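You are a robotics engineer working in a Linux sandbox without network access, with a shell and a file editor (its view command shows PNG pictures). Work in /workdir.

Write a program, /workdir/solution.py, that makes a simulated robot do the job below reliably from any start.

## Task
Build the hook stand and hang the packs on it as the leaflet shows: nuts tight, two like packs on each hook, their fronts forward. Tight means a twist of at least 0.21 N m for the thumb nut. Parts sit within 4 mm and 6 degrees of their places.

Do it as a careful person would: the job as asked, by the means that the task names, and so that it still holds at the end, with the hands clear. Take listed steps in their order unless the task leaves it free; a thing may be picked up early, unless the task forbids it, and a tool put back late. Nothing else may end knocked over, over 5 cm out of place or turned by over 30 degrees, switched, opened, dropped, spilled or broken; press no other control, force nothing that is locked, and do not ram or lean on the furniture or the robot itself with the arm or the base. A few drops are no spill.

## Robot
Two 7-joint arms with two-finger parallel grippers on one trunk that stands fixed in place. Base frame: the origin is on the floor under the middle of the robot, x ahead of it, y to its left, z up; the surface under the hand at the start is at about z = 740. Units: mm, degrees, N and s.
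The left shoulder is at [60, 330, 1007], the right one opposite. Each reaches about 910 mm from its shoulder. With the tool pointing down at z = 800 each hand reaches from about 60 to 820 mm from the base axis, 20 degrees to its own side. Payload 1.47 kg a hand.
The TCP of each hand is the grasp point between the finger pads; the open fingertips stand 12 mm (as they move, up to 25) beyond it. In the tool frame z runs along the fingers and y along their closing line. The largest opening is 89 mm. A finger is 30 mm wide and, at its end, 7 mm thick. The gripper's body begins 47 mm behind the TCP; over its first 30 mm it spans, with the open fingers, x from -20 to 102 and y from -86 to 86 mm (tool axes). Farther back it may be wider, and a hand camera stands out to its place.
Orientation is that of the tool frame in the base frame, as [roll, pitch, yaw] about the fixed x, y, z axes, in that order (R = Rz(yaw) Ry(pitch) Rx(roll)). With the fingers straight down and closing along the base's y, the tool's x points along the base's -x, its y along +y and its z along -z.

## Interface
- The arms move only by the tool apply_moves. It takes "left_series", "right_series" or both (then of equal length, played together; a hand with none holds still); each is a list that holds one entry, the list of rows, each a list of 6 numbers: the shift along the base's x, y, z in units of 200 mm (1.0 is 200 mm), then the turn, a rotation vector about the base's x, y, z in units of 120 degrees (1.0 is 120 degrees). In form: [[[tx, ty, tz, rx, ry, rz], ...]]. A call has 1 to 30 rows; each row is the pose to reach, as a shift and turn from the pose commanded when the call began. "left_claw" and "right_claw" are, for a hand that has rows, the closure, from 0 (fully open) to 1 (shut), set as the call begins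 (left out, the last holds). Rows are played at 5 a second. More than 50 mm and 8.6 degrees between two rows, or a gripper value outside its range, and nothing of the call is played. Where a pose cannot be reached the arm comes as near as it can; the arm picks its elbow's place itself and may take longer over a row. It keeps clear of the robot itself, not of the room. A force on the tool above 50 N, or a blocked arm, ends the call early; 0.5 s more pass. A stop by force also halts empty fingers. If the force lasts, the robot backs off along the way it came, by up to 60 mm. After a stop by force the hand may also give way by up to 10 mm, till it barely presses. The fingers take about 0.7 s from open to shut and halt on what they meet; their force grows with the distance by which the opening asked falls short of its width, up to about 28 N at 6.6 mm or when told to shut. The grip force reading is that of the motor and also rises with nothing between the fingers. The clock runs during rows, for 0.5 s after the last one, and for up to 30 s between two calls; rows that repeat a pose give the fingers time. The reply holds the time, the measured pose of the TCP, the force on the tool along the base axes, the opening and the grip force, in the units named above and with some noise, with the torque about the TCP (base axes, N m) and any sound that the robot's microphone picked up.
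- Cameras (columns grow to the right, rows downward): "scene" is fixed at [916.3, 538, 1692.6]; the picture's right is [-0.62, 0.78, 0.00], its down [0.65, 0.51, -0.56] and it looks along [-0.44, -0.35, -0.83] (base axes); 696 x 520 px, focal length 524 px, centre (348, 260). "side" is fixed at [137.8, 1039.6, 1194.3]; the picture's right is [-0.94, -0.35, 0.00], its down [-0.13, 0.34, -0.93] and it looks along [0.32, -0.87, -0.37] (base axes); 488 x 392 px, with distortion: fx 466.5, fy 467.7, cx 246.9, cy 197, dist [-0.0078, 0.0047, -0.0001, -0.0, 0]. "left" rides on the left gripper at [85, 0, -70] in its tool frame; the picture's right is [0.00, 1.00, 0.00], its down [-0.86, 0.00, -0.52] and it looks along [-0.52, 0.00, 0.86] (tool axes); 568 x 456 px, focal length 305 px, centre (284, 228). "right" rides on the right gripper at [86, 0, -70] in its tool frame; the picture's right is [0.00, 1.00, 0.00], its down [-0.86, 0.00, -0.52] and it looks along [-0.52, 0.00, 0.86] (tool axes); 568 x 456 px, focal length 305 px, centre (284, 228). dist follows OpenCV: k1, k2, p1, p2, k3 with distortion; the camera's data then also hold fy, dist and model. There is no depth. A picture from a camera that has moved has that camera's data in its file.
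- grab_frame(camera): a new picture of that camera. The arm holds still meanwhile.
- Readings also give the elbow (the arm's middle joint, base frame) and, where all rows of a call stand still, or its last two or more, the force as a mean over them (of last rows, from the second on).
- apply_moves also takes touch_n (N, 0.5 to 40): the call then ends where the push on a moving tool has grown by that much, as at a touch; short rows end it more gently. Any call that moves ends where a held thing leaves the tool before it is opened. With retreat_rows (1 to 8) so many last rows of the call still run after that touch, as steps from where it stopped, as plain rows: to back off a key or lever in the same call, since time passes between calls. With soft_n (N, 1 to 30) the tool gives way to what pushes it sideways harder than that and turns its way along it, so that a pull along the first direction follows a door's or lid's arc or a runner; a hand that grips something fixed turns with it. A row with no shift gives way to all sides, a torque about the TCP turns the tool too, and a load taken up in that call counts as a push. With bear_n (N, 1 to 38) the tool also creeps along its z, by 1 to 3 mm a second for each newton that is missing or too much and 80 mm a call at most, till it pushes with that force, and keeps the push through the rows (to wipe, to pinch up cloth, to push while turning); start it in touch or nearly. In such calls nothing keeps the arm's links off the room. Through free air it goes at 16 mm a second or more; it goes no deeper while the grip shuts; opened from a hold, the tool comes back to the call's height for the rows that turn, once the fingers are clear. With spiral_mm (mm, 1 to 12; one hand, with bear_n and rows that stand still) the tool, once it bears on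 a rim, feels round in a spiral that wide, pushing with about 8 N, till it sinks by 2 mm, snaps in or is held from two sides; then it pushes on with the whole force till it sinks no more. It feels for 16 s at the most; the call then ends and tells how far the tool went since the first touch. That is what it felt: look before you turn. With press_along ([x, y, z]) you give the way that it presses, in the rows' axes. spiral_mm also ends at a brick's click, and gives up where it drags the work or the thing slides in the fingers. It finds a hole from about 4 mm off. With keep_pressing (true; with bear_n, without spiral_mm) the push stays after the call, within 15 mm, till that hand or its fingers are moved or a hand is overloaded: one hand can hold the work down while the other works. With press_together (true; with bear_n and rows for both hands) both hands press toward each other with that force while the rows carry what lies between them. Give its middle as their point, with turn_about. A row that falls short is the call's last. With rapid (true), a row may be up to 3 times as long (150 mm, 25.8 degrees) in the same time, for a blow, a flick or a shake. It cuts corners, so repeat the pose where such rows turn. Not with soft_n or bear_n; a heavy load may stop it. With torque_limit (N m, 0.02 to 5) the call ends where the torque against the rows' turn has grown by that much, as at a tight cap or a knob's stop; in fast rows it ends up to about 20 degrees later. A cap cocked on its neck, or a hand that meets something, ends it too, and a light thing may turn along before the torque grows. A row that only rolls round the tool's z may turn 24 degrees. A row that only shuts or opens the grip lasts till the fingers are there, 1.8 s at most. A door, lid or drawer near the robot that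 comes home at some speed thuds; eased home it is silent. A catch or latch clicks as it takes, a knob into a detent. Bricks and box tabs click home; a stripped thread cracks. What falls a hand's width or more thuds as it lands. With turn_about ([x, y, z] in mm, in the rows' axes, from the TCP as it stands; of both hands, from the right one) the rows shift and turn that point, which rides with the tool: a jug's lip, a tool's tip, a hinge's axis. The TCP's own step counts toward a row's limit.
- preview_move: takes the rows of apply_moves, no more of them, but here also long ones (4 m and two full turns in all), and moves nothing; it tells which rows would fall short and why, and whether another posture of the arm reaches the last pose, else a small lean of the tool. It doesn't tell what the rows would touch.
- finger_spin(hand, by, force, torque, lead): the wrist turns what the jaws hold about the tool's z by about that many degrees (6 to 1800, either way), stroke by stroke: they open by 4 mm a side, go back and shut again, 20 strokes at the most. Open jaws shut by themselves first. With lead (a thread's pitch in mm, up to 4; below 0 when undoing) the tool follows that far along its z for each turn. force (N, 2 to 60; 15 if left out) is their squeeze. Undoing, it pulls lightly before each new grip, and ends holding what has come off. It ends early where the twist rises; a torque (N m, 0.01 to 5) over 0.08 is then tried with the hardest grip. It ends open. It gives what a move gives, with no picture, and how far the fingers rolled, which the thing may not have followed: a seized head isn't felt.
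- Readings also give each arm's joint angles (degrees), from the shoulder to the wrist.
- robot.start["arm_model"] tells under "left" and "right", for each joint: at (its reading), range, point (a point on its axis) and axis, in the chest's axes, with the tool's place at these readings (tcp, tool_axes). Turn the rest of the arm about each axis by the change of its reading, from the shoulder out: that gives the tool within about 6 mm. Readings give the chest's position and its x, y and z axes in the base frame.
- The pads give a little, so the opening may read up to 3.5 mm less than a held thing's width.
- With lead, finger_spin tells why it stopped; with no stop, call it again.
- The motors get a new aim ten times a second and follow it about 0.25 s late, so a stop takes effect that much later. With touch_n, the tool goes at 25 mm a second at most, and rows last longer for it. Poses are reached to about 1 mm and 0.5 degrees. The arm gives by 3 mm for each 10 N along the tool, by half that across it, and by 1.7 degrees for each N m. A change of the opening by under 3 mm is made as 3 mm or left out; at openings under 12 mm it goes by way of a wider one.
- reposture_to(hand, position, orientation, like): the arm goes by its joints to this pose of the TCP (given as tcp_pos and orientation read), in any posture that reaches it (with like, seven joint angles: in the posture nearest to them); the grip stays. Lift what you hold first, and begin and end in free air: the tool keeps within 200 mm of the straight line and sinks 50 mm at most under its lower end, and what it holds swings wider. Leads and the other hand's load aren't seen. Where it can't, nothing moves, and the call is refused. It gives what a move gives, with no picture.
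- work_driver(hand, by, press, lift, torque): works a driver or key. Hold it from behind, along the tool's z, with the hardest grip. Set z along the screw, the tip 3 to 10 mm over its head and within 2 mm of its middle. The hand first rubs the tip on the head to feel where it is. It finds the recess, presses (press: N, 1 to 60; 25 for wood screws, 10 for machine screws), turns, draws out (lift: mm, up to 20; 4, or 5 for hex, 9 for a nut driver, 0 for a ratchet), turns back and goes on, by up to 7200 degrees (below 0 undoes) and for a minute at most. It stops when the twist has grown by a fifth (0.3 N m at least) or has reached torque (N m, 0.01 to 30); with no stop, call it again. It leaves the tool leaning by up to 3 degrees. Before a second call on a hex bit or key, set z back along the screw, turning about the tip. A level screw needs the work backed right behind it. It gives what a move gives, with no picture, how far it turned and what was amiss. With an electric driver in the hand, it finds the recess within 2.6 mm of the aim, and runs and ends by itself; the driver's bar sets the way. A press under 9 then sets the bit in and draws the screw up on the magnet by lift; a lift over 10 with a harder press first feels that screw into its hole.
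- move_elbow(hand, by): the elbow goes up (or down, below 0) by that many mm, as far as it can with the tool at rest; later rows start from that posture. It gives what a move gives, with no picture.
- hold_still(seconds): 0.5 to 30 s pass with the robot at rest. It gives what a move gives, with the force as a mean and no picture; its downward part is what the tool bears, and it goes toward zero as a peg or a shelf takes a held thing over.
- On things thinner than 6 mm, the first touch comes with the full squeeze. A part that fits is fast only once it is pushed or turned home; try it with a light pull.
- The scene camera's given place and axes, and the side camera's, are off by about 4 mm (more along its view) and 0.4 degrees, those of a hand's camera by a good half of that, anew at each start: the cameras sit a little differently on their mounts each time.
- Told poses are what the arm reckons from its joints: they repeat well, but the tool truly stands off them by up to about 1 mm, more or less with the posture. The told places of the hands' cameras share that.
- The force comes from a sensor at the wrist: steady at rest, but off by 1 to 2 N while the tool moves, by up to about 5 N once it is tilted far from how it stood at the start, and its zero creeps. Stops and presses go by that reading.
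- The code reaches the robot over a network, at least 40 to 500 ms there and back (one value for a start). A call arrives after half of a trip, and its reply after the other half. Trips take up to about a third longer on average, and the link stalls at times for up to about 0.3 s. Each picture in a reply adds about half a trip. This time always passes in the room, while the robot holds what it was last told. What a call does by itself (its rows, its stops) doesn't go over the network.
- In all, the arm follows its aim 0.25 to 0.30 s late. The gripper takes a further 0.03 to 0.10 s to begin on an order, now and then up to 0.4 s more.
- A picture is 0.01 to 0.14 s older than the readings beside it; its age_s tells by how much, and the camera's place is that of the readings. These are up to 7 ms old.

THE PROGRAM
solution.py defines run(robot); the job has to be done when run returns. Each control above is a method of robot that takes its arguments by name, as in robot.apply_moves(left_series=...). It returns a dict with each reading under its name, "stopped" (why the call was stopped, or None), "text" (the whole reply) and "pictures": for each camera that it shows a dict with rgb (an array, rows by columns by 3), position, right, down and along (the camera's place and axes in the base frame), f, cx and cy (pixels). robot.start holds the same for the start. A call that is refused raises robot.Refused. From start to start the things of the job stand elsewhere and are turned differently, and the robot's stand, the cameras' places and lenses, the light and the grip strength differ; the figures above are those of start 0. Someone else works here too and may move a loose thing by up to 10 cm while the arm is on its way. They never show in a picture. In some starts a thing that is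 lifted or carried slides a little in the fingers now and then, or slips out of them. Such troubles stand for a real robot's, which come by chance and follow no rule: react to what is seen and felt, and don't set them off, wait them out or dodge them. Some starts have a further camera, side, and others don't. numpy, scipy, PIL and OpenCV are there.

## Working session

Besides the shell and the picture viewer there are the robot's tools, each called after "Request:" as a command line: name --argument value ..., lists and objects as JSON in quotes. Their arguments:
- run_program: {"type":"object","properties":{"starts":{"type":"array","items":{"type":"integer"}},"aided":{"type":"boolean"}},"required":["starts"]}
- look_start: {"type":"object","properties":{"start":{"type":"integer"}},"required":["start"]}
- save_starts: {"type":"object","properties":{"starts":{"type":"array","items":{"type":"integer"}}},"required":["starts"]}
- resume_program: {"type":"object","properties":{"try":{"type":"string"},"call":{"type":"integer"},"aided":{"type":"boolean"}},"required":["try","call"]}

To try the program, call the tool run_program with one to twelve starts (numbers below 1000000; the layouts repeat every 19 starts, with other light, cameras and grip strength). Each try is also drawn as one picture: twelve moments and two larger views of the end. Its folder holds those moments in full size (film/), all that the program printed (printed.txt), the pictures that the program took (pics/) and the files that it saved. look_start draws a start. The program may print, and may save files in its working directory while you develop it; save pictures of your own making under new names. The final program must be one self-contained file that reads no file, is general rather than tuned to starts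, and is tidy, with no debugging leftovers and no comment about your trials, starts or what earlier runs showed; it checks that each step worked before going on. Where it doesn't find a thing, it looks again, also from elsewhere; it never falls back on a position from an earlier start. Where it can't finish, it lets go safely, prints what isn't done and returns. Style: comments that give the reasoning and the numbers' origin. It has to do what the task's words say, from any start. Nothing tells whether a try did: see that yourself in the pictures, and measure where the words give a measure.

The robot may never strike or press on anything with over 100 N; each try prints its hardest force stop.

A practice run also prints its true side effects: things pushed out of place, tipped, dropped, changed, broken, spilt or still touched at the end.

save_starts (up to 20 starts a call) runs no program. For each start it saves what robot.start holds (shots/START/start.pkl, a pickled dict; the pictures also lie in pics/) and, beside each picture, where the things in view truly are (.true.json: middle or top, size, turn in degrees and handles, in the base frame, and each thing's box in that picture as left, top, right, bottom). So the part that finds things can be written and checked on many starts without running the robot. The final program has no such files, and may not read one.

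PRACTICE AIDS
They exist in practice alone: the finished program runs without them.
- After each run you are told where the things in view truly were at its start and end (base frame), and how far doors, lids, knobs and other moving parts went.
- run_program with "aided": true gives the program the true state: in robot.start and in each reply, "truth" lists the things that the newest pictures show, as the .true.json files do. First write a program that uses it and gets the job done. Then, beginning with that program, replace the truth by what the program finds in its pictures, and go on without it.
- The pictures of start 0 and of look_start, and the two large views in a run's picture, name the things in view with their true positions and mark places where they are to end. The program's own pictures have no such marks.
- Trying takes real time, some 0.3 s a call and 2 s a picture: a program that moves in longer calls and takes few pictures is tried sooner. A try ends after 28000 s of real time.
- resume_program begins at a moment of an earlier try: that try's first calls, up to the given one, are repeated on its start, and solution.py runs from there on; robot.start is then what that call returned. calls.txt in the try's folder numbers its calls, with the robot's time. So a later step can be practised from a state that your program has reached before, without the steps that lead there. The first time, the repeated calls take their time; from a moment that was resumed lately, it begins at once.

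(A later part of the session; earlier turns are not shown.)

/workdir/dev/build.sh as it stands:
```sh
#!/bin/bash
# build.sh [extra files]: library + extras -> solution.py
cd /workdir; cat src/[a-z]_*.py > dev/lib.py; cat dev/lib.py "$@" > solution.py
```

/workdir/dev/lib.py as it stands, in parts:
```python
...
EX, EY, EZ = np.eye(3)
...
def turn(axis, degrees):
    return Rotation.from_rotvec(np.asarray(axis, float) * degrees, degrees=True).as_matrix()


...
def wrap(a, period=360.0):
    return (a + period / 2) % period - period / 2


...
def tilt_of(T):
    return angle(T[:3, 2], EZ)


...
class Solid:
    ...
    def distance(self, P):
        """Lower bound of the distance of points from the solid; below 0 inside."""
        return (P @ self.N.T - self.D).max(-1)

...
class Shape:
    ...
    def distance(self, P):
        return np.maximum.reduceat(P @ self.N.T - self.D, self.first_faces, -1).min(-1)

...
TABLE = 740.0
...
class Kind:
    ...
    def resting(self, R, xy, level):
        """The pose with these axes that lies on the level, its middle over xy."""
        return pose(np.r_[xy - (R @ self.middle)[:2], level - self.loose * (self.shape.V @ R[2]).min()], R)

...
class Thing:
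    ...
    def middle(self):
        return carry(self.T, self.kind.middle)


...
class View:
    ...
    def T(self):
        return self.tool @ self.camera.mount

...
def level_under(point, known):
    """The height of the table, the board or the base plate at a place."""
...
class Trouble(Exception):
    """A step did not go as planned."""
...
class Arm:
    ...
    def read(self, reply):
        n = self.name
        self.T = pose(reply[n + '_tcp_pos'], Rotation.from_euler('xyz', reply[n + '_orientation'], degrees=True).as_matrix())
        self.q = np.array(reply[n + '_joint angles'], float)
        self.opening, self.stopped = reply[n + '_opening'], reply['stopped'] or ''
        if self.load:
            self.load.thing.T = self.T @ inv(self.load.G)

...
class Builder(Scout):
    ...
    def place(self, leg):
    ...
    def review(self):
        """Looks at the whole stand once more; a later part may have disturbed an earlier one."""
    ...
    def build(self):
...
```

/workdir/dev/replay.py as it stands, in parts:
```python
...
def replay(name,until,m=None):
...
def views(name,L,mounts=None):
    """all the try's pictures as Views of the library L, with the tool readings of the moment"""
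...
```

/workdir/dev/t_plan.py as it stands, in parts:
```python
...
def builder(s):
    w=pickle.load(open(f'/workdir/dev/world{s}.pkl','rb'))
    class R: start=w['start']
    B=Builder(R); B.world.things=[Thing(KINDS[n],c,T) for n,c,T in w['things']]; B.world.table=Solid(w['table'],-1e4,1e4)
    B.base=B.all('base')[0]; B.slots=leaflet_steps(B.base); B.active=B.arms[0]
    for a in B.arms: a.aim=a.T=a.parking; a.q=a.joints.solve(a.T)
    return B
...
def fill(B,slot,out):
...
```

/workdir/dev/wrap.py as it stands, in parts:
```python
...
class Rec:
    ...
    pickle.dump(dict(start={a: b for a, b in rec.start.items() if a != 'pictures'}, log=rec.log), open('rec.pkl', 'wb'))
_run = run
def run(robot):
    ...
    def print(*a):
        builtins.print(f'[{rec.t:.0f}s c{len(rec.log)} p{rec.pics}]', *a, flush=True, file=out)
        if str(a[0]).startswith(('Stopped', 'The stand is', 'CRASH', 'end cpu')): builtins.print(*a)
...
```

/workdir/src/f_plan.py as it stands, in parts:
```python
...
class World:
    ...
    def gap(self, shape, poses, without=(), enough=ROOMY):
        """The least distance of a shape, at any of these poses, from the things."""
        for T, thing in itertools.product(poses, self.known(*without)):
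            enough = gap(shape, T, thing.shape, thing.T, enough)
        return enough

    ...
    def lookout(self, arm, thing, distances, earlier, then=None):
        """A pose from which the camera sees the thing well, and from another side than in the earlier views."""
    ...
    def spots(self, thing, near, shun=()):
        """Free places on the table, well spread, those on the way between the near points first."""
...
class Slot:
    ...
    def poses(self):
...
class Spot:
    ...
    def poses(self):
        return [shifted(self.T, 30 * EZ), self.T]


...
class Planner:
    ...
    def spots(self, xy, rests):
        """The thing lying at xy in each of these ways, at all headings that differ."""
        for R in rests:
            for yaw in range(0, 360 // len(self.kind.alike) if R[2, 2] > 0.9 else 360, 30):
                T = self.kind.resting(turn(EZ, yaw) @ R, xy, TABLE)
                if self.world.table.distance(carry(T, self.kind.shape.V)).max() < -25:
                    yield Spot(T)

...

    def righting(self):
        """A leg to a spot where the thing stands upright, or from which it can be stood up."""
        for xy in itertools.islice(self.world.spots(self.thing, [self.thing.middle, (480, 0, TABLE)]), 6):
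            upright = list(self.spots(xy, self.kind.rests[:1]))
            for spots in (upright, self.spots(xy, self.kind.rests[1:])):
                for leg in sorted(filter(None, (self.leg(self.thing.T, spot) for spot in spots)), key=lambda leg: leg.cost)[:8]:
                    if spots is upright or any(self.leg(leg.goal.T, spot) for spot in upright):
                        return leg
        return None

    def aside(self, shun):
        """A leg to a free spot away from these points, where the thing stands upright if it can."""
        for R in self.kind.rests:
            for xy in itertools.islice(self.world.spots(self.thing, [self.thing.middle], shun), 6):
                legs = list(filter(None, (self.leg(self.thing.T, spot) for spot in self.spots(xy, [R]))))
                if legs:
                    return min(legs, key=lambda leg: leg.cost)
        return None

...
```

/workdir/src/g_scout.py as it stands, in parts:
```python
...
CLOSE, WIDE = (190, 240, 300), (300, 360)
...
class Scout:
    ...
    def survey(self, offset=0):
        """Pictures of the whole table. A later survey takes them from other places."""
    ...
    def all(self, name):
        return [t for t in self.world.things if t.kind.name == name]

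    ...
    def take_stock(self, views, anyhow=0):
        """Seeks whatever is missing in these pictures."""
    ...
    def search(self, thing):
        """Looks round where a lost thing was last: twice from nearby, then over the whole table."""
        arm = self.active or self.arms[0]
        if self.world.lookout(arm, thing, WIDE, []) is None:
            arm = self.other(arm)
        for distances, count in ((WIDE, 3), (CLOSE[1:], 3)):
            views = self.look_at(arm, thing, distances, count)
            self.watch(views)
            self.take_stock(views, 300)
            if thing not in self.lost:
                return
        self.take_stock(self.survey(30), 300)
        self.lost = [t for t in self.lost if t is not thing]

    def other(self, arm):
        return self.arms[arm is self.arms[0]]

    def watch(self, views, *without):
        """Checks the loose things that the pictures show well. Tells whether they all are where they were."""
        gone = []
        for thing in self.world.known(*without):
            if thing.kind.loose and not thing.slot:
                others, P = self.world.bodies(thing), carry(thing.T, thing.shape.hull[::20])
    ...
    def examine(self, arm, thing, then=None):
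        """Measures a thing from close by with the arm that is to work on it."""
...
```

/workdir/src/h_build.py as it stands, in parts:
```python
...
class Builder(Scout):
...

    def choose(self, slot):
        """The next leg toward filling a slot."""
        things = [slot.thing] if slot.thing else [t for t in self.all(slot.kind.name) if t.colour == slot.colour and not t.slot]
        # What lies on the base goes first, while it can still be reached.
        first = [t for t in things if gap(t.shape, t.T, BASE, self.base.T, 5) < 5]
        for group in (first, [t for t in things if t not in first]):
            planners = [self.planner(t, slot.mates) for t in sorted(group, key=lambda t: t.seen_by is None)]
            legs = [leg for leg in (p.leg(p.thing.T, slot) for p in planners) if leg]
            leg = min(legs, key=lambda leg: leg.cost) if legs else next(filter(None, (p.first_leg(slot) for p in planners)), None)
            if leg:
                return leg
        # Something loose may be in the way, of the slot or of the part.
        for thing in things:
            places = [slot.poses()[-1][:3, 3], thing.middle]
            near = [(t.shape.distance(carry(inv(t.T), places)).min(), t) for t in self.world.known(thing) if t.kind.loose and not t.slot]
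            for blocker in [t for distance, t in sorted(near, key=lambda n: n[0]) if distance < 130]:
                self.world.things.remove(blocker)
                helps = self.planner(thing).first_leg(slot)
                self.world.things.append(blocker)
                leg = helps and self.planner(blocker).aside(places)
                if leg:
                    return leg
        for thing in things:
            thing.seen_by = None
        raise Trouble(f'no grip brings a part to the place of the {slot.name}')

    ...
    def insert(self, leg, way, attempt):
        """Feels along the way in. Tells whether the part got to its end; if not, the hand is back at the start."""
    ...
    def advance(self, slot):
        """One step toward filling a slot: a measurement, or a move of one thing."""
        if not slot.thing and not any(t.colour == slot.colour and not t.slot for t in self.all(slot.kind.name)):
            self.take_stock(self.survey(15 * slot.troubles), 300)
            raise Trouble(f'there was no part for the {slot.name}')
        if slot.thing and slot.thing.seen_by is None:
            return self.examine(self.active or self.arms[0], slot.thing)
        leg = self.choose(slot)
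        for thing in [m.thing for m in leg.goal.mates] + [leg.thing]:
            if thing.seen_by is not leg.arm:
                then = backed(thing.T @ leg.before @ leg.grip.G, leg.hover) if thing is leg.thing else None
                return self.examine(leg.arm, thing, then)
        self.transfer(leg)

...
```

```bash
cd /workdir && python3 - <<'EOF'
p='src/f_plan.py'; s=open(p).read()
old=s[s.index("    def righting"):s.index("    def aside")]
new='''    def righting(self):
        """A leg to a spot where the thing stands upright, or from which it can be stood up."""
        places = list(itertools.islice(self.world.spots(self.thing, [self.thing.middle, (480, 0, TABLE)]), 4))
        for R, xy in itertools.product(self.kind.rests, places):
            upright = list(self.spots(xy, self.kind.rests[:1]))
            if R[2, 2] > 0.9 or R[2] @ self.thing.T[2, :3] < 0.9:
                for leg in sorted(filter(None, (self.leg(self.thing.T, spot) for spot in self.spots(xy, [R]))), key=lambda leg: leg.cost)[:3]:
                    if R[2, 2] > 0.9 or any(self.leg(leg.goal.T, spot) for spot in upright):
                        return leg
        return None

'''
s=s.replace(old,new)
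open(p,'w').write(s)

p='src/g_scout.py'; s=open(p).read()
s=s.replace('''        arm = self.active or self.arms[0]
        if self.world.lookout(arm, thing, WIDE, []) is None:
            arm = self.other(arm)
''','''        arm = self.viewer(thing)
''')
s=s.replace('''    def other(self, arm):
        return self.arms[arm is self.arms[0]]
''','''    def other(self, arm):
        return self.arms[arm is self.arms[0]]

    def viewer(self, thing):
        """The arm at work, unless the thing is far over on the other's side."""
        arm = self.active or self.arms[0]
        return arm if arm.side * thing.middle[1] > -150 and self.world.lookout(arm, thing, WIDE, []) is not None else self.other(arm)
''')
open(p,'w').write(s)

p='src/h_build.py'; s=open(p).read()
s=s.replace('''    def choose(self, slot):
        """The next leg toward filling a slot."""
        things = [slot.thing] if slot.thing else [t for t in self.all(slot.kind.name) if t.colour == slot.colour and not t.slot]
''','''    def parts_for(self, slot):
        return [slot.thing] if slot.thing else [t for t in self.all(slot.kind.name) if t.colour == slot.colour and not t.slot]

    def choose(self, slot):
        """The next leg toward filling a slot."""
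        things = self.parts_for(slot)
''')
s=s.replace('''        if not slot.thing and not any(t.colour == slot.colour and not t.slot for t in self.all(slot.kind.name)):
            self.take_stock(self.survey(15 * slot.troubles), 300)
            raise Trouble(f'there was no part for the {slot.name}')
        if slot.thing and slot.thing.seen_by is None:
            return self.examine(self.active or self.arms[0], slot.thing)
''','''        things = self.parts_for(slot)
        if not things:
            self.take_stock(self.survey(15 * (slot.troubles % 5)), 300)
            raise Trouble(f'there was no part for the {slot.name}')
        # What seems to lie oddly, or has given trouble, gets a close look before any plan is made.
        for thing in things:
            if thing.seen_by is None and (slot.troubles or thing.slot or tilt_of(thing.T) > 20):
                return self.examine(self.viewer(thing), thing)
''')
open(p,'w').write(s)
EOF
bash dev/build.sh dev/wrap.py
cat > dev/t_rest.py <<'EOF'
"""each kind dropped in each rest near its start place or the stand: can the planner recover?"""
import sys; sys.path.insert(0,'/workdir/dev')
from t_plan import *
s=int(sys.argv[1]); rng=np.random.default_rng(int(sys.argv[2]))
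B=builder(s); done=set()
for slot in B.slots:
    if slot.kind.name not in done or slot.name in ('right nut','hook 4','front yellow pack'):
        done.add(slot.kind.name)
        things=B.parts_for(slot); thing=things[0]; others=things[1:]
        for o in others: o.colour='x'
        T0=thing.T
        for ri,R in enumerate(thing.kind.rests):
            for near in (T0[:2,3],slot.poses()[-1][:2,3]):
                for k in range(500):
                    p=near+rng.normal(0,30+k,2); T=thing.kind.resting(turn(EZ,rng.uniform(0,360))@R,p,level_under(np.r_[p,0],B.world.things)+.02)
                    if B.world.gap(thing.shape,[T],[thing])>-.01 and B.world.table.distance(np.r_[p,720])<-30: break
                save=[(t,t.T) for t in B.world.things]; thing.T=T; out=[]
                fill(B,slot,out); print(s,slot.name,'up',R[2].round().astype(int),p.round(),' '.join(out),flush=True)
                for t,X in save: t.T=X
                slot.thing=thing.slot=None
        for o in others: o.colour=slot.colour
    fill(B,slot,[])
EOF
(timeout 560 python3 dev/t_rest.py 3 1 > /tmp/p1.txt 2>&1 & timeout 560 python3 dev/t_rest.py 16 2 > /tmp/p2.txt 2>&1; wait); cat /tmp/p1.txt /tmp/p2.txt
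```

```text
3 left post up [0 0 1] [514. 308.] Lo5
3 left post up [0 0 1] [460.  77.] Lo0
3 left post up [1 0 0] [546. 321.] Lo21[38/52]
3 left post up [1 0 0] [402.  26.] Lo22[30/60]
3 crossbar up [0 0 1] [315. -57.] Lb5
3 crossbar up [0 0 1] [460. -46.] Lb2
3 crossbar up [ 0  0 -1] [377. -42.] FAIL:crossbar(0s)
3 crossbar up [ 0  0 -1] [430. -11.] FAIL:crossbar(0s)
3 crossbar up [0 1 0] [340. -10.] FAIL:crossbar(0s)
3 crossbar up [0 1 0] [401. -45.] FAIL:crossbar(0s)
3 left nut up [0 0 1] [345. 268.] Ln6
3 left nut up [0 0 1] [478.  55.] FAIL:left nut(18s)
3 left nut up [ 0  0 -1] [347. 305.] FAIL:left nut(2s)
3 left nut up [ 0  0 -1] [451. 126.] FAIL:left nut(2s)
3 left nut up [1 0 0] [374. 321.] FAIL:left nut(1s)
3 left nut up [1 0 0] [450.  53.] FAIL:left nut(11s)
3 right nut up [0 0 1] [473. 232.] Ln5
3 right nut up [0 0 1] [ 473. -266.] Rp>spot8(4s) Rn>spot9[8/8] Rn5
3 right nut up [ 0  0 -1] [522. 197.] FAIL:right nut(3s)
3 right nut up [ 0  0 -1] [ 506. -194.] FAIL:right nut(6s)
3 right nut up [1 0 0] [511. 318.] Ln>spot37[53/38] Ln4
3 right nut up [1 0 0] [ 419. -204.] Rp>spot10[7/8](4s) Ln>spot29[53/38] Ln2
3 hook 1 up [0 0 1] [281.  17.] Lh6
3 hook 1 up [0 0 1] [538.  98.] Lh7[15/15]
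3 hook 1 up [ 0  0 -1] [291.  46.] FAIL:hook 1(1s)
3 hook 1 up [ 0  0 -1] [443.  91.] FAIL:hook 1(5s)
3 hook 1 up [1 0 0] [271.  82.] Lh26[38/52]
3 hook 1 up [1 0 0] [474.  18.] Lh>spot29[30/60](2s) Lh>spot25[37/53] Lh2
3 hook 1 up [ 0 -1  0] [269.  68.] FAIL:hook 1(17s)
3 hook 1 up [ 0 -1  0] [503.  26.] Lh>spot31[60/30](4s) Rh32[30/60]
3 hook 4 up [0 0 1] [570. 426.] Lh13
3 hook 4 up [0 0 1] [ 409. -150.] Lh12[15/15]
3 hook 4 up [ 0  0 -1] [516. 437.] Lh>spot23[38/52](2s) Lh>spot22[37/52] Lh2
3 hook 4 up [ 0  0 -1] [ 436. -159.] Rh>spot37[30/60](3s) Rh>spot29[37/52](3s) Rh4
3 hook 4 up [1 0 0] [547. 424.] Lh>spot30[30/60] Lh5
3 hook 4 up [1 0 0] [ 468. -155.] FAIL:hook 4(2s)
3 hook 4 up [ 0 -1  0] [561. 427.] Lh>spot25[37/52] Lh2
3 hook 4 up [ 0 -1  0] [ 444. -144.] FAIL:hook 4(7s)
3 back pink pack up [0 0 1] [ 525. -395.] Rp14[8/8]
3 back pink pack up [0 0 1] [459.  35.] Rp>spot35[60/60](4s) Rp4
3 back pink pack up [0 1 0] [ 529. -415.] Rp>spot3(2s) Rp>spot21[37/53] Rp3
3 back pink pack up [0 1 0] [435.  63.] Rp>spot24[45/45](2s) Rp3
3 back pink pack up [ 0 -1  0] [ 542. -405.] Rp>spot3(2s) Rp>spot17[37/52](2s) Rp4
3 back pink pack up [ 0 -1  0] [431.  50.] FAIL:back pink pack(3s)
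3 back pink pack up [1 0 0] [ 536. -438.] Rp>spot23[38/52](3s) Rp4
3 back pink pack up [1 0 0] [432.  67.] Lp>spot33[53/38](2s) Lp5
3 back pink pack up [-1  0  0] [ 580. -393.] Rp>spot35[38/52](3s) Rp5
3 back pink pack up [-1  0  0] [434.  57.] FAIL:back pink pack(1s)
3 front yellow pack up [0 0 1] [554. -81.] Rp>spot6(10s) Rp4
3 front yellow pack up [0 0 1] [414. -17.] FAIL:front yellow pack(4s)
3 front yellow pack up [0 1 0] [555. -20.] Rp>spot24[37/52](5s) Rp4
3 front yellow pack up [0 1 0] [390. -38.] FAIL:front yellow pack(1s)
3 front yellow pack up [ 0 -1  0] [607. -65.] Rp>spot20[37/52](5s) Rp4
3 front yellow pack up [ 0 -1  0] [387. -38.] FAIL:front yellow pack(1s)
3 front yellow pack up [1 0 0] [532. -90.] Rp>spot29[53/37](4s) Rp4
3 front yellow pack up [1 0 0] [377.  -7.] FAIL:front yellow pack(1s)
3 front yellow pack up [-1  0  0] [549. -57.] Rp>spot22[38/53](3s) Rp4
3 front yellow pack up [-1  0  0] [416. -51.] FAIL:front yellow pack(1s)
16 left post up [0 0 1] [530. 456.] Lo5
16 left post up [0 0 1] [579. 160.] Lo0
16 left post up [1 0 0] [600. 359.] Lo22[30/60]
16 left post up [1 0 0] [570. 173.] Lo26[30/60]
16 crossbar up [0 0 1] [384. -48.] Lb5
16 crossbar up [0 0 1] [585. -41.] Lb2
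16 crossbar up [ 0  0 -1] [316.  -4.] FAIL:crossbar(0s)
16 crossbar up [ 0  0 -1] [576.  34.] FAIL:crossbar(0s)
16 crossbar up [0 1 0] [378. -12.] FAIL:crossbar(0s)
16 crossbar up [0 1 0] [603.   1.] FAIL:crossbar(0s)
16 left nut up [0 0 1] [432. 493.] Ln6
16 left nut up [0 0 1] [607.  82.] FAIL:left nut(7s)
16 left nut up [ 0  0 -1] [429. 539.] FAIL:left nut(1s)
16 left nut up [ 0  0 -1] [569. 114.] FAIL:left nut(5s)
16 left nut up [1 0 0] [447. 495.] FAIL:left nut(1s)
16 left nut up [1 0 0] [562. 140.] FAIL:left nut(1s)
16 right nut up [0 0 1] [396. 193.] Rn12
16 right nut up [0 0 1] [ 555. -159.] Rn>spot14[23/23](2s) Rn2
16 right nut up [ 0  0 -1] [457. 185.] FAIL:right nut(1s)
16 right nut up [ 0  0 -1] [ 587. -159.] FAIL:right nut(10s)
16 right nut up [1 0 0] [469. 183.] Rn>spot27[53/38] Rn2
16 right nut up [1 0 0] [ 632. -100.] FAIL:right nut(7s)
16 hook 1 up [0 0 1] [552. 383.] Lh13
16 hook 1 up [0 0 1] [545.  21.] Lh12[22/23]
16 hook 1 up [ 0  0 -1] [575. 405.] Lh>spot24[38/52](2s) Lh>spot22[37/52](3s) Lh3
16 hook 1 up [ 0  0 -1] [608.  52.] FAIL:hook 1(1s)
16 hook 1 up [1 0 0] [578. 362.] Lh>spot25[45/45] Lh3
16 hook 1 up [1 0 0] [621.  68.] FAIL:hook 1(0s)
16 hook 1 up [ 0 -1  0] [556. 418.] Lh>spot25[37/52](2s) Lh3
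16 hook 1 up [ 0 -1  0] [545. 116.] Lh>spot22[30/60](3s) Lh3
16 hook 4 up [0 0 1] [432. 398.] Lh9[8/8]
16 hook 4 up [0 0 1] [ 540. -112.] Rh27[30/30](4s)
16 hook 4 up [ 0  0 -1] [407. 266.] FAIL:hook 4(1s)
16 hook 4 up [ 0  0 -1] [ 613. -111.] FAIL:hook 4(4s)
16 hook 4 up [1 0 0] [420. 276.] Lh>spot33[30/60] Lh8[8/8]
16 hook 4 up [1 0 0] [601. -93.] FAIL:hook 4(1s)
16 hook 4 up [ 0 -1  0] [422. 274.] Lh>spot24[30/60](2s) Lh6[8/8]
16 hook 4 up [ 0 -1  0] [ 636. -138.] FAIL:hook 4(5s)
16 back pink pack up [0 0 1] [ 367. -379.] Rp13
16 back pink pack up [0 0 1] [537.  70.] Rp>spot21[53/52](13s) Rp3
16 back pink pack up [0 1 0] [ 355. -375.] Rp>spot3(2s) Rp>spot20[30/60] Rp4[8/8]
16 back pink pack up [0 1 0] [547.  61.] FAIL:back pink pack(1s)
16 back pink pack up [ 0 -1  0] [ 371. -290.] FAIL:back pink pack(1s)
16 back pink pack up [ 0 -1  0] [551.  65.] FAIL:back pink pack(1s)
16 back pink pack up [1 0 0] [ 337. -364.] Rp>spot24[45/45](3s) Rp3
16 back pink pack up [1 0 0] [539.  20.] Rp>spot19[45/45](3s) Rp4
16 back pink pack up [-1  0  0] [ 392. -288.] Rp>spot18[38/53](3s) Rp4
16 back pink pack up [-1  0  0] [591.  56.] FAIL:back pink pack(0s)
16 front yellow pack up [0 0 1] [ 546. -269.] Rp7
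16 front yellow pack up [0 0 1] [510.  57.] Rp11[15/15](2s)
16 front yellow pack up [0 1 0] [ 503. -241.] Rp>spot21[37/52](2s) Rp4
16 front yellow pack up [0 1 0] [528. -25.] FAIL:front yellow pack(1s)
16 front yellow pack up [ 0 -1  0] [ 454. -239.] Rp23[30/60]
16 front yellow pack up [ 0 -1  0] [489.  17.] FAIL:front yellow pack(1s)
16 front yellow pack up [1 0 0] [ 476. -247.] Rp>spot23[38/52](4s) Rp4
16 front yellow pack up [1 0 0] [523.  37.] FAIL:front yellow pack(1s)
16 front yellow pack up [-1  0  0] [ 513. -286.] Rp>spot21[45/45](3s) Rp4
16 front yellow pack up [-1  0  0] [497.  63.] FAIL:front yellow pack(1s)
```

```bash
cd /workdir && sed -i 's/^_run = run$/_run = run\nPATIENCE = 5/' dev/wrap.py && bash dev/build.sh dev/wrap.py
```

```text
(no output)
```

Request:
run_program --starts '[0,1,5,6,8,9,12,14]' --aided true

```text
start 0: the program ran to its end; ended at 1384 s after 516 calls; force stops 0; side effects: none; picture: runs/013_start0/film.png
truly, at the start (base frame, mm): hook stand base middle [447.0, 38.0, 759.0], turned -94.0 degrees; square post middle [555.0, 450.0, 827.0], turned -90.0 degrees; square post middle [555.0, 380.0, 827.0], turned -90.0 degrees; crossbar middle [303.0, 8.0, 752.0], turned 83.0 degrees; saddle hook middle [393.0, 506.0, 756.0], turned 62.0 degrees; hair tie pack middle [525.0, -310.0, 789.0], turned -88.0 degrees; hair tie pack middle [579.0, -237.0, 789.0], turned -169.0 degrees; saddle hook middle [275.0, 373.0, 787.0], turned 128.0 degrees; hair clip pack middle [408.0, -336.0, 789.0], turned -56.0 degrees; hair clip pack middle [305.0, -235.0, 789.0], turned -17.0 degrees; saddle hook middle [615.0, 546.0, 756.0], turned -179.0 degrees; shower cap pack middle [380.0, -403.0, 789.0], turned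 156.0 degrees; shower cap pack middle [618.0, 102.0, 789.0], turned -51.0 degrees; saddle hook middle [341.0, 254.0, 756.0], turned 88.0 degrees; hair net pack middle [657.0, -403.0, 789.0], turned 173.0 degrees; hair net pack middle [448.0, -199.0, 789.0], turned -28.0 degrees
truly, at the end (base frame, mm): hook stand base middle [447.0, 38.0, 759.0], turned -94.0 degrees; square post middle [481.0, -111.0, 826.0], turned -95.0 degrees; square post middle [502.0, 180.0, 826.0], turned -94.0 degrees; crossbar middle [492.0, 34.0, 887.0], turned 86.0 degrees; saddle hook middle [462.0, 136.0, 890.0], turned -94.0 degrees; hair tie pack middle [442.0, 138.0, 841.0], turned -94.0 degrees; hair tie pack middle [478.0, 136.0, 842.0], turned -96.0 degrees; saddle hook middle [448.0, -63.0, 890.0], turned -94.0 degrees; hair clip pack middle [438.0, 72.0, 841.0], turned -96.0 degrees; hair clip pack middle [474.0, 70.0, 842.0], turned -97.0 degrees; saddle hook middle [458.0, 70.0, 890.0], turned -94.0 degrees; shower cap pack middle [430.0, 7.0, 841.0], turned -94.0 degrees; shower cap pack middle [470.0, 4.0, 842.0], turned -93.0 degrees; saddle hook middle [453.0, 4.0, 890.0], turned -94.0 degrees; hair net pack middle [429.0, -61.0, 841.0], turned -94.0 degrees; hair net pack middle [463.0, -64.0, 842.0], turned -94.0 degrees
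The stand is built and all packs hang on it.
end cpu 143

start 1: the program ran to its end; ended at 1380 s after 373 calls; force stops 0; side effects: none; picture: runs/013_start1/film.png
truly, at the start (base frame, mm): hook stand base middle [566.0, -35.0, 759.0], turned -92.0 degrees; square post middle [605.0, 350.0, 827.0], turned -90.0 degrees; square post middle [605.0, 280.0, 827.0], turned -90.0 degrees; crossbar middle [330.0, -95.0, 752.0], turned -94.0 degrees; saddle hook middle [671.0, 157.0, 756.0], turned 171.0 degrees; hair tie pack middle [570.0, -260.0, 789.0], turned 33.0 degrees; hair tie pack middle [387.0, -356.0, 789.0], turned 85.0 degrees; saddle hook middle [548.0, 444.0, 756.0], turned -178.0 degrees; hair clip pack middle [688.0, -146.0, 789.0], turned -99.0 degrees; hair clip pack middle [483.0, -244.0, 789.0], turned -42.0 degrees; saddle hook middle [730.0, 328.0, 756.0], turned 101.0 degrees; shower cap pack middle [627.0, -356.0, 789.0], turned -102.0 degrees; shower cap pack middle [431.0, -156.0, 789.0], turned 2.0 degrees; saddle hook middle [409.0, 260.0, 764.0], turned -145.0 degrees; hair net pack middle [676.0, -248.0, 789.0], turned 171.0 degrees; hair net pack middle [379.0, -494.0, 789.0], turned 29.0 degrees
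truly, at the end (base frame, mm): hook stand base middle [566.0, -35.0, 759.0], turned -92.0 degrees; square post middle [616.0, 110.0, 826.0], turned -93.0 degrees; square post middle [607.0, -182.0, 826.0], turned -93.0 degrees; crossbar middle [611.0, -35.0, 887.0], turned -92.0 degrees; saddle hook middle [572.0, -134.0, 892.0], turned -92.0 degrees; hair tie pack middle [592.0, 64.0, 842.0], turned -92.0 degrees; hair tie pack middle [387.0, -356.0, 789.0], turned 85.0 degrees; saddle hook middle [576.0, 0.0, 892.0], turned -92.0 degrees; hair clip pack middle [688.0, -146.0, 789.0], turned -99.0 degrees; hair clip pack middle [483.0, -244.0, 789.0], turned -42.0 degrees; saddle hook middle [578.0, 65.0, 890.0], turned -92.0 degrees; shower cap pack middle [627.0, -356.0, 789.0], turned -102.0 degrees; shower cap pack middle [431.0, -156.0, 789.0], turned 2.0 degrees; saddle hook middle [574.0, -68.0, 892.0], turned -92.0 degrees; hair net pack middle [676.0, -248.0, 789.0], turned 171.0 degrees; hair net pack middle [379.0, -494.0, 789.0], turned 29.0 degrees
Stopped: the back yellow pack cannot be put in place.
end cpu 364

start 5: the program ran to its end; ended at 834 s after 269 calls; force stops 2, the hardest at 54 N; side effects: none; picture: runs/013_start5/film.png
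truly, at the start (base frame, mm): hook stand base middle [462.0, 30.0, 759.0], turned -89.0 degrees; square post middle [555.0, 400.0, 827.0], turned -90.0 degrees; square post middle [555.0, 330.0, 827.0], turned -90.0 degrees; crossbar middle [340.0, -48.0, 752.0], turned -85.0 degrees; saddle hook middle [440.0, 403.0, 764.0], turned -115.0 degrees; hair tie pack middle [364.0, -436.0, 789.0], turned -152.0 degrees; hair tie pack middle [343.0, -252.0, 789.0], turned 75.0 degrees; saddle hook middle [397.0, 303.0, 764.0], turned 103.0 degrees; hair clip pack middle [467.0, -259.0, 789.0], turned 92.0 degrees; hair clip pack middle [279.0, -149.0, 789.0], turned 121.0 degrees; saddle hook middle [260.0, 232.0, 756.0], turned -174.0 degrees; shower cap pack middle [443.0, -199.0, 789.0], turned 166.0 degrees; shower cap pack middle [400.0, -323.0, 789.0], turned 124.0 degrees; saddle hook middle [524.0, 507.0, 756.0], turned -125.0 degrees; hair net pack middle [527.0, -241.0, 789.0], turned 93.0 degrees; hair net pack middle [596.0, -2.0, 789.0], turned 106.0 degrees
truly, at the end (base frame, mm): hook stand base middle [462.0, 30.0, 759.0], turned -89.0 degrees; square post middle [510.0, -115.0, 826.0], turned 179.0 degrees; square post middle [504.0, 177.0, 826.0], turned -92.0 degrees; crossbar middle [508.0, 31.0, 887.0], turned -89.0 degrees; saddle hook middle [437.0, 417.0, 758.0], turned 2.0 degrees; hair tie pack middle [364.0, -436.0, 789.0], turned -152.0 degrees; hair tie pack middle [343.0, -252.0, 789.0], turned 75.0 degrees; saddle hook middle [471.0, 61.0, 892.0], turned -89.0 degrees; hair clip pack middle [467.0, -259.0, 789.0], turned 92.0 degrees; hair clip pack middle [279.0, -149.0, 789.0], turned 121.0 degrees; saddle hook middle [473.0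, -3.0, 892.0], turned -88.0 degrees; shower cap pack middle [443.0, -199.0, 789.0], turned 166.0 degrees; shower cap pack middle [400.0, -323.0, 789.0], turned 124.0 degrees; saddle hook middle [470.0, 129.0, 892.0], turned -88.0 degrees; hair net pack middle [527.0, -241.0, 789.0], turned 93.0 degrees; hair net pack middle [596.0, -2.0, 789.0], turned 106.0 degrees
Stopped: the hook 4 cannot be put in place.
end cpu 113

start 6: the program ran to its end; ended at 1172 s after 445 calls; force stops 0; side effects: none; picture: runs/013_start6/film.png
truly, at the start (base frame, mm): hook stand base middle [468.0, -75.0, 759.0], turned -93.0 degrees; square post middle [555.0, 300.0, 827.0], turned -90.0 degrees; square post middle [555.0, 230.0, 827.0], turned -90.0 degrees; crossbar middle [365.0, -44.0, 752.0], turned -91.0 degrees; saddle hook middle [632.0, 128.0, 756.0], turned -40.0 degrees; hair tie pack middle [337.0, -276.0, 789.0], turned 142.0 degrees; hair tie pack middle [484.0, -473.0, 789.0], turned 165.0 degrees; saddle hook middle [300.0, 332.0, 764.0], turned -163.0 degrees; hair clip pack middle [380.0, -430.0, 789.0], turned -7.0 degrees; hair clip pack middle [632.0, -277.0, 789.0], turned 1.0 degrees; saddle hook middle [384.0, 200.0, 772.0], turned -90.0 degrees; shower cap pack middle [592.0, -449.0, 789.0], turned 16.0 degrees; shower cap pack middle [518.0, -283.0, 789.0], turned -136.0 degrees; saddle hook middle [269.0, 182.0, 756.0], turned -10.0 degrees; hair net pack middle [591.0, -366.0, 789.0], turned -49.0 degrees; hair net pack middle [337.0, -512.0, 789.0], turned 142.0 degrees
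truly, at the end (base frame, mm): hook stand base middle [465.0, -50.0, 759.0], turned -94.0 degrees; square post middle [520.0, 92.0, 826.0], turned -93.0 degrees; square post middle [500.0, -199.0, 826.0], turned 176.0 degrees; crossbar middle [510.0, -53.0, 887.0], turned -94.0 degrees; saddle hook middle [632.0, 128.0, 756.0], turned -40.0 degrees; hair tie pack middle [337.0, -276.0, 789.0], turned 142.0 degrees; hair tie pack middle [484.0, -473.0, 789.0], turned 165.0 degrees; saddle hook middle [300.0, 332.0, 764.0], turned -163.0 degrees; hair clip pack middle [380.0, -430.0, 789.0], turned -7.0 degrees; hair clip pack middle [632.0, -277.0, 789.0], turned 1.0 degrees; saddle hook middle [384.0, 200.0, 772.0], turned -90.0 degrees; shower cap pack middle [592.0, -449.0, 789.0], turned 16.0 degrees; shower cap pack middle [518.0, -283.0, 789.0], turned -136.0 degrees; saddle hook middle [269.0, 182.0, 756.0], turned -10.0 degrees; hair net pack middle [591.0, -366.0, 789.0], turned -49.0 degrees; hair net pack middle [337.0, -512.0, 789.0], turned 142.0 degrees
Stopped: the right nut cannot be put in place.
end cpu 158

start 8: the program ran to its end; ended at 882 s after 271 calls; force stops 0; side effects: none; picture: runs/013_start8/film.png
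truly, at the start (base frame, mm): hook stand base middle [438.0, -18.0, 759.0], turned -91.0 degrees; square post middle [505.0, 350.0, 827.0], turned -90.0 degrees; square post middle [505.0, 280.0, 827.0], turned -90.0 degrees; crossbar middle [256.0, 78.0, 752.0], turned -76.0 degrees; saddle hook middle [426.0, 262.0, 764.0], turned 115.0 degrees; hair tie pack middle [544.0, -224.0, 789.0], turned 56.0 degrees; hair tie pack middle [256.0, -464.0, 789.0], turned 143.0 degrees; saddle hook middle [318.0, 328.0, 764.0], turned -134.0 degrees; hair clip pack middle [599.0, -420.0, 789.0], turned 6.0 degrees; hair clip pack middle [366.0, -388.0, 789.0], turned 173.0 degrees; saddle hook middle [428.0, 364.0, 764.0], turned 5.0 degrees; shower cap pack middle [428.0, -287.0, 789.0], turned -96.0 degrees; shower cap pack middle [332.0, -320.0, 789.0], turned -108.0 degrees; saddle hook middle [556.0, -31.0, 756.0], turned -4.0 degrees; hair net pack middle [308.0, -116.0, 789.0], turned -57.0 degrees; hair net pack middle [342.0, -499.0, 789.0], turned 61.0 degrees
truly, at the end (base frame, mm): hook stand base middle [438.0, -18.0, 759.0], turned -91.0 degrees; square post middle [485.0, 128.0, 826.0], turned -92.0 degrees; square post middle [482.0, -164.0, 826.0], turned 178.0 degrees; crossbar middle [484.0, -19.0, 887.0], turned -91.0 degrees; saddle hook middle [426.0, 262.0, 764.0], turned 115.0 degrees; hair tie pack middle [544.0, -224.0, 789.0], turned 56.0 degrees; hair tie pack middle [256.0, -464.0, 789.0], turned 143.0 degrees; saddle hook middle [318.0, 330.0, 764.0], turned -137.0 degrees; hair clip pack middle [599.0, -420.0, 789.0], turned 6.0 degrees; hair clip pack middle [366.0, -388.0, 789.0], turned 173.0 degrees; saddle hook middle [448.0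, 13.0, 892.0], turned -90.0 degrees; shower cap pack middle [428.0, -287.0, 789.0], turned -96.0 degrees; shower cap pack middle [332.0, -320.0, 789.0], turned -108.0 degrees; saddle hook middle [449.0, 80.0, 892.0], turned -91.0 degrees; hair net pack middle [308.0, -116.0, 789.0], turned -57.0 degrees; hair net pack middle [342.0, -499.0, 789.0], turned 61.0 degrees
Stopped: the hook 3 cannot be put in place.
end cpu 135

start 9: the program ran to its end; ended at 1084 s after 360 calls; force stops 0; side effects: none; picture: runs/013_start9/film.png
truly, at the start (base frame, mm): hook stand base middle [585.0, -105.0, 759.0], turned 65.0 degrees; square post middle [655.0, 300.0, 827.0], turned -90.0 degrees; square post middle [655.0, 230.0, 827.0], turned -90.0 degrees; crossbar middle [410.0, -82.0, 752.0], turned -90.0 degrees; saddle hook middle [516.0, 330.0, 764.0], turned 95.0 degrees; hair tie pack middle [589.0, -373.0, 789.0], turned 118.0 degrees; hair tie pack middle [488.0, -426.0, 789.0], turned 176.0 degrees; saddle hook middle [391.0, 271.0, 764.0], turned -34.0 degrees; hair clip pack middle [522.0, -592.0, 789.0], turned -92.0 degrees; hair clip pack middle [524.0, -485.0, 789.0], turned -32.0 degrees; saddle hook middle [743.0, 200.0, 756.0], turned -15.0 degrees; shower cap pack middle [490.0, -361.0, 789.0], turned -107.0 degrees; shower cap pack middle [360.0, -490.0, 789.0], turned 124.0 degrees; saddle hook middle [463.0, 112.0, 758.0], turned -104.0 degrees; hair net pack middle [739.0, -539.0, 789.0], turned 103.0 degrees; hair net pack middle [794.0, -364.0, 789.0], turned 89.0 degrees
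truly, at the end (base frame, mm): hook stand base middle [585.0, -105.0, 759.0], turned 65.0 degrees; square post middle [483.0, -219.0, 826.0], turned -117.0 degrees; square post middle [605.0, 47.0, 826.0], turned -117.0 degrees; crossbar middle [543.0, -86.0, 887.0], turned -115.0 degrees; saddle hook middle [610.0, 90.0, 750.0], turned -90.0 degrees; hair tie pack middle [589.0, -373.0, 789.0], turned 118.0 degrees; hair tie pack middle [488.0, -426.0, 789.0], turned 176.0 degrees; saddle hook middle [535.0, -192.0, 892.0], turned 65.0 degrees; hair clip pack middle [522.0, -592.0, 789.0], turned -92.0 degrees; hair clip pack middle [524.0, -485.0, 789.0], turned -32.0 degrees; saddle hook middle [590.0, -71.0, 892.0], turned 66.0 degrees; shower cap pack middle [490.0, -361.0, 789.0], turned -107.0 degrees; shower cap pack middle [360.0, -490.0, 789.0], turned 124.0 degrees; saddle hook middle [562.0, -133.0, 892.0], turned 65.0 degrees; hair net pack middle [739.0, -539.0, 789.0], turned 103.0 degrees; hair net pack middle [794.0, -364.0, 789.0], turned 89.0 degrees
Stopped: the hook 4 cannot be put in place.
end cpu 144

start 12: the program ran to its end; ended at 1073 s after 351 calls; force stops 0; side effects: none; picture: runs/013_start12/film.png
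truly, at the start (base frame, mm): hook stand base middle [696.0, -66.0, 759.0], turned 110.0 degrees; square post middle [705.0, 300.0, 827.0], turned -90.0 degrees; square post middle [705.0, 230.0, 827.0], turned -90.0 degrees; crossbar middle [419.0, 35.0, 752.0], turned -95.0 degrees; saddle hook middle [780.0, 264.0, 756.0], turned 18.0 degrees; hair tie pack middle [482.0, -273.0, 789.0], turned -148.0 degrees; hair tie pack middle [609.0, -472.0, 789.0], turned -28.0 degrees; saddle hook middle [605.0, 228.0, 764.0], turned -147.0 degrees; hair clip pack middle [452.0, -374.0, 789.0], turned -107.0 degrees; hair clip pack middle [663.0, -287.0, 789.0], turned -177.0 degrees; saddle hook middle [492.0, 274.0, 764.0], turned -178.0 degrees; shower cap pack middle [715.0, -606.0, 789.0], turned 104.0 degrees; shower cap pack middle [489.0, -222.0, 789.0], turned 0.0 degrees; saddle hook middle [514.0, -119.0, 756.0], turned -140.0 degrees; hair net pack middle [766.0, -431.0, 789.0], turned -87.0 degrees; hair net pack middle [447.0, -612.0, 789.0], turned 57.0 degrees
truly, at the end (base frame, mm): hook stand base middle [696.0, -66.0, 759.0], turned 110.0 degrees; square post middle [703.0, -219.0, 826.0], turned -160.0 degrees; square post middle [604.0, 57.0, 826.0], turned -161.0 degrees; crossbar middle [653.0, -81.0, 887.0], turned -70.0 degrees; saddle hook middle [676.0, -38.0, 892.0], turned 110.0 degrees; hair tie pack middle [482.0, -273.0, 789.0], turned -148.0 degrees; hair tie pack middle [609.0, -472.0, 789.0], turned -28.0 degrees; saddle hook middle [672.0, 147.0, 758.0], turned -3.0 degrees; hair clip pack middle [452.0, -374.0, 789.0], turned -107.0 degrees; hair clip pack middle [663.0, -287.0, 789.0], turned -177.0 degrees; saddle hook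 middle [699.0, -101.0, 892.0], turned 110.0 degrees; shower cap pack middle [715.0, -606.0, 789.0], turned 104.0 degrees; shower cap pack middle [489.0, -222.0, 789.0], turned 0.0 degrees; saddle hook middle [720.0, -163.0, 892.0], turned 110.0 degrees; hair net pack middle [766.0, -431.0, 789.0], turned -87.0 degrees; hair net pack middle [447.0, -612.0, 789.0], turned 57.0 degrees
Stopped: the hook 4 cannot be put in place.
end cpu 147

start 14: the program ran to its end; ended at 824 s after 342 calls; force stops 0; side effects: none; picture: runs/013_start14/film.png
truly, at the start (base frame, mm): hook stand base middle [441.0, -22.0, 759.0], turned -90.0 degrees; square post middle [555.0, 350.0, 827.0], turned -90.0 degrees; square post middle [555.0, 280.0, 827.0], turned -90.0 degrees; crossbar middle [304.0, -202.0, 752.0], turned -75.0 degrees; saddle hook middle [263.0, 194.0, 750.0], turned -130.0 degrees; hair tie pack middle [337.0, -532.0, 789.0], turned -51.0 degrees; hair tie pack middle [675.0, -411.0, 789.0], turned -106.0 degrees; saddle hook middle [466.0, 324.0, 764.0], turned -142.0 degrees; hair clip pack middle [429.0, -328.0, 789.0], turned 5.0 degrees; hair clip pack middle [502.0, -225.0, 789.0], turned -150.0 degrees; saddle hook middle [383.0, 431.0, 756.0], turned -133.0 degrees; shower cap pack middle [645.0, -314.0, 789.0], turned 115.0 degrees; shower cap pack middle [504.0, -357.0, 789.0], turned 31.0 degrees; saddle hook middle [604.0, 400.0, 756.0], turned -97.0 degrees; hair net pack middle [467.0, -565.0, 789.0], turned -65.0 degrees; hair net pack middle [295.0, -454.0, 789.0], turned -171.0 degrees
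truly, at the end (base frame, mm): hook stand base middle [441.0, -22.0, 759.0], turned -90.0 degrees; square post middle [487.0, 123.0, 826.0], turned -90.0 degrees; square post middle [571.0, 199.0, 827.0], turned -108.0 degrees; crossbar middle [304.0, -202.0, 752.0], turned -75.0 degrees; saddle hook middle [263.0, 194.0, 750.0], turned -130.0 degrees; hair tie pack middle [337.0, -532.0, 789.0], turned -51.0 degrees; hair tie pack middle [675.0, -411.0, 789.0], turned -106.0 degrees; saddle hook middle [466.0, 324.0, 764.0], turned -142.0 degrees; hair clip pack middle [429.0, -328.0, 789.0], turned 5.0 degrees; hair clip pack middle [502.0, -225.0, 789.0], turned -150.0 degrees; saddle hook middle [383.0, 431.0, 756.0], turned -133.0 degrees; shower cap pack middle [645.0, -314.0, 789.0], turned 115.0 degrees; shower cap pack middle [504.0, -357.0, 789.0], turned 31.0 degrees; saddle hook middle [604.0, 400.0, 756.0], turned -97.0 degrees; hair net pack middle [467.0, -565.0, 789.0], turned -65.0 degrees; hair net pack middle [295.0, -454.0, 789.0], turned -171.0 degrees
Stopped: the right post cannot be put in place.
end cpu 239
```

```bash
cd /workdir && cat > dev/lg.sh <<'EOF'
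#!/bin/bash
# compact log of a try
grep -v "stop: apply_moves stopped in row .* changed by as much\|twist at the wrist\|review.* 0\.[5-9]. [01]\.. " /workdir/runs/$1/log.txt | sed 's/ cpu [0-9]*$//; s/ degrees off its place.//; s/ \+/ /g; s/\. / /g; s/Setback: /! /; s/Not done.*//' | cut -c1-170
EOF
chmod +x dev/lg.sh; dev/lg.sh 013_start0
```

```text
[153s c67 p30] left post [555 381 748.] -> left post cost 0.1 tilts 0 0 G [ 0 0 123.]
[184s c83 p34] The left post sits 0.8 mm and 0.2
[190s c87 p36] left post [555 451 748.] -> right post cost 0.2 tilts 0 0 G [ 0 0 123.]
[205s c94 p38] in hand [ 4 0.2 -3 ] [ 0 -1.3 0 ]
[220s c103 p40] The right post sits 0.5 mm and 0.4
[228s c107 p42] left bar [304 9 740.] -> crossbar cost 2.1 tilts 0 0 G [ 0 0 28.]
[256s c123 p46] The crossbar sits 0.9 mm and 0.5
[265s c127 p48] left nut [469 526 740.] -> left nut cost 3.1 tilts 4 0 G [ 0 0 34.]
[448s c144 p52] The left nut sits 0.7 mm and 0.9
[454s c148 p54] left nut [634 328 740.] -> right nut cost 3.7 tilts 2 0 G [ 0 0 34.]
[466s c154 p55] ! the fingers did not get hold of the nut.
[470s c158 p57] The nut is not where it was.
[470s c158 p57] ! the nut has to be sought.
[492s c169 p62] left nut [670 249 740.] -> right nut cost 3.8 tilts 3 0 G [ 0 0 34.]
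[510s c176 p64] in hand [-0.9 0 0.1] [0 1.7 0 ]
[679s c186 p66] The right nut sits 1.8 mm and 0.5
[695s c194 p70] left hook [361 523 740.] -> hook 1 cost 2.5 tilts 0 0 G [ 0 0 37.]
[727s c210 p74] The hook 1 sits 0.3 mm and 0.2
[736s c214 p76] left hook [616 511 740.] -> hook 2 cost 2.6 tilts 0 0 G [ 0 0 37.]
[766s c230 p80] The hook 2 sits 0.4 mm and 0.5
[772s c234 p82] left hook [305 255 740.] -> hook 3 cost 4.7 tilts 8 8 G [-2 0 37.]
[805s c251 p86] The hook 3 sits 0.3 mm and 0.4
[805s c251 p86] left hook [288 383 751.] -> spot cost 30.2 tilts 52 38 G [ 22 -53 7.]
[840s c266 p90] left hook [336 592 750.] -> spot cost 22.8 tilts 30 60 G [25 0 35.]
[863s c274 p92] in hand [ 1.1 -0.1 -3.3] [-0 3.9 0 ]
[878s c282 p94] left hook [329 581 740.] -> hook 4 cost 2.6 tilts 0 0 G [ 0 0 37.]
[916s c299 p98] The hook 4 sits 1.4 mm and 0.3
[924s c303 p100] left pink pack [ 579 -237 740.] -> back pink pack cost 7.0 tilts 15 15 G [ 0 -13 81.]
[940s c310 p102] in hand [ 2.9 -0 -7.1] [ 0 0 -0.]
[960s c319 p104] The back pink pack sits 2.5 mm and 0.9
[970s c323 p106] left yellow pack [ 305 -235 740.] -> back yellow pack cost 5.4 tilts 0 0 G [ 0 -9 82.]
[993s c331 p108] in hand [ 1.5 -0 -1.4] [-0 -0.4 -0 ]
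[1013s c340 p110] The back yellow pack sits 2.7 mm and 1.0
[1022s c344 p112] left blue pack [618 103 739.] -> back blue pack cost 4.1 tilts 0 0 G [ 0 -9 82.]
[1040s c351 p114] in hand [ 1.6 -0 -0.9] [ 0 -0.2 -0 ]
[1059s c360 p116] The back blue pack sits 3.0 mm and 0.7
[1071s c364 p118] left purple pack [ 450 -198 739.] -> back purple pack cost 6.6 tilts 8 8 G [ 0 -11 82.]
[1087s c371 p120] in hand [ 2.8 -0.1 -1.6] [ 0 -1.5 -0 ]
[1104s c380 p122] The back purple pack sits 3.3 mm and 0.9
[1104s c380 p122] examine purple pack: moved 4.0 mm 1 deg, up [0 0.01 1 ]
[1104s c380 p122] left purple pack [461 -64 793.] -> back purple pack cost 10.0 tilts 8 8 G [ 0 -11 82.]
[1133s c393 p125] The back purple pack sits 1.9 mm and 1.2
[1150s c399 p127] The hook 1 sits 0.5 mm and 2.6
[1157s c403 p129] right pink pack [ 525 -309 740.] -> front pink pack cost 0.2 tilts 0 0 G [ 0 -5 77.]
[1190s c419 p133] The front pink pack sits 2.4 mm and 1.4
[1195s c423 p135] The hook 2 sits 0.7 mm and 2.9
[1203s c427 p137] right yellow pack [ 408 -336 740.] -> front yellow pack cost 4.1 tilts 0 0 G [ 0 -5 82.]
[1236s c443 p141] The front yellow pack sits 1.5 mm and 1.6
[1242s c447 p143] The hook 3 sits 0.5 mm and 2.5
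[1250s c451 p145] right blue pack [ 380 -403 740.] -> front blue pack cost 4.2 tilts 0 0 G [ 0 -5 82.]
[1268s c458 p147] in hand [ 2.2 0.1 -2.2] [-0 -0.7 0 ]
[1284s c466 p149] The front blue pack sits 3.0 mm and 1.9
[1284s c466 p149] right blue pack [435 6 793.] -> front blue pack cost 8.5 tilts 1 0 G [ 0 -5 82.]
[1309s c478 p152] The front blue pack sits 1.1 mm and 1.1
[1315s c482 p154] The hook 4 sits 1.4 mm and 3.2
[1323s c486 p156] right purple pack [ 657 -403 740.] -> front purple pack cost 4.3 tilts 0 0 G [ 0 -5 82.]
[1341s c493 p158] in hand [ 1.5 -0 -1.8] [-0 -0.1 0 ]
[1358s c502 p160] The front purple pack sits 2.3 mm and 1.2
[1373s c511 p164] review left nut 0.66 2.1 1.0
[1378s c515 p166] The back yellow pack sits 1.4 mm and 2.9
[1384s c516 p166] The stand is built and all packs hang on it.
[1384s c516 p166] end
```

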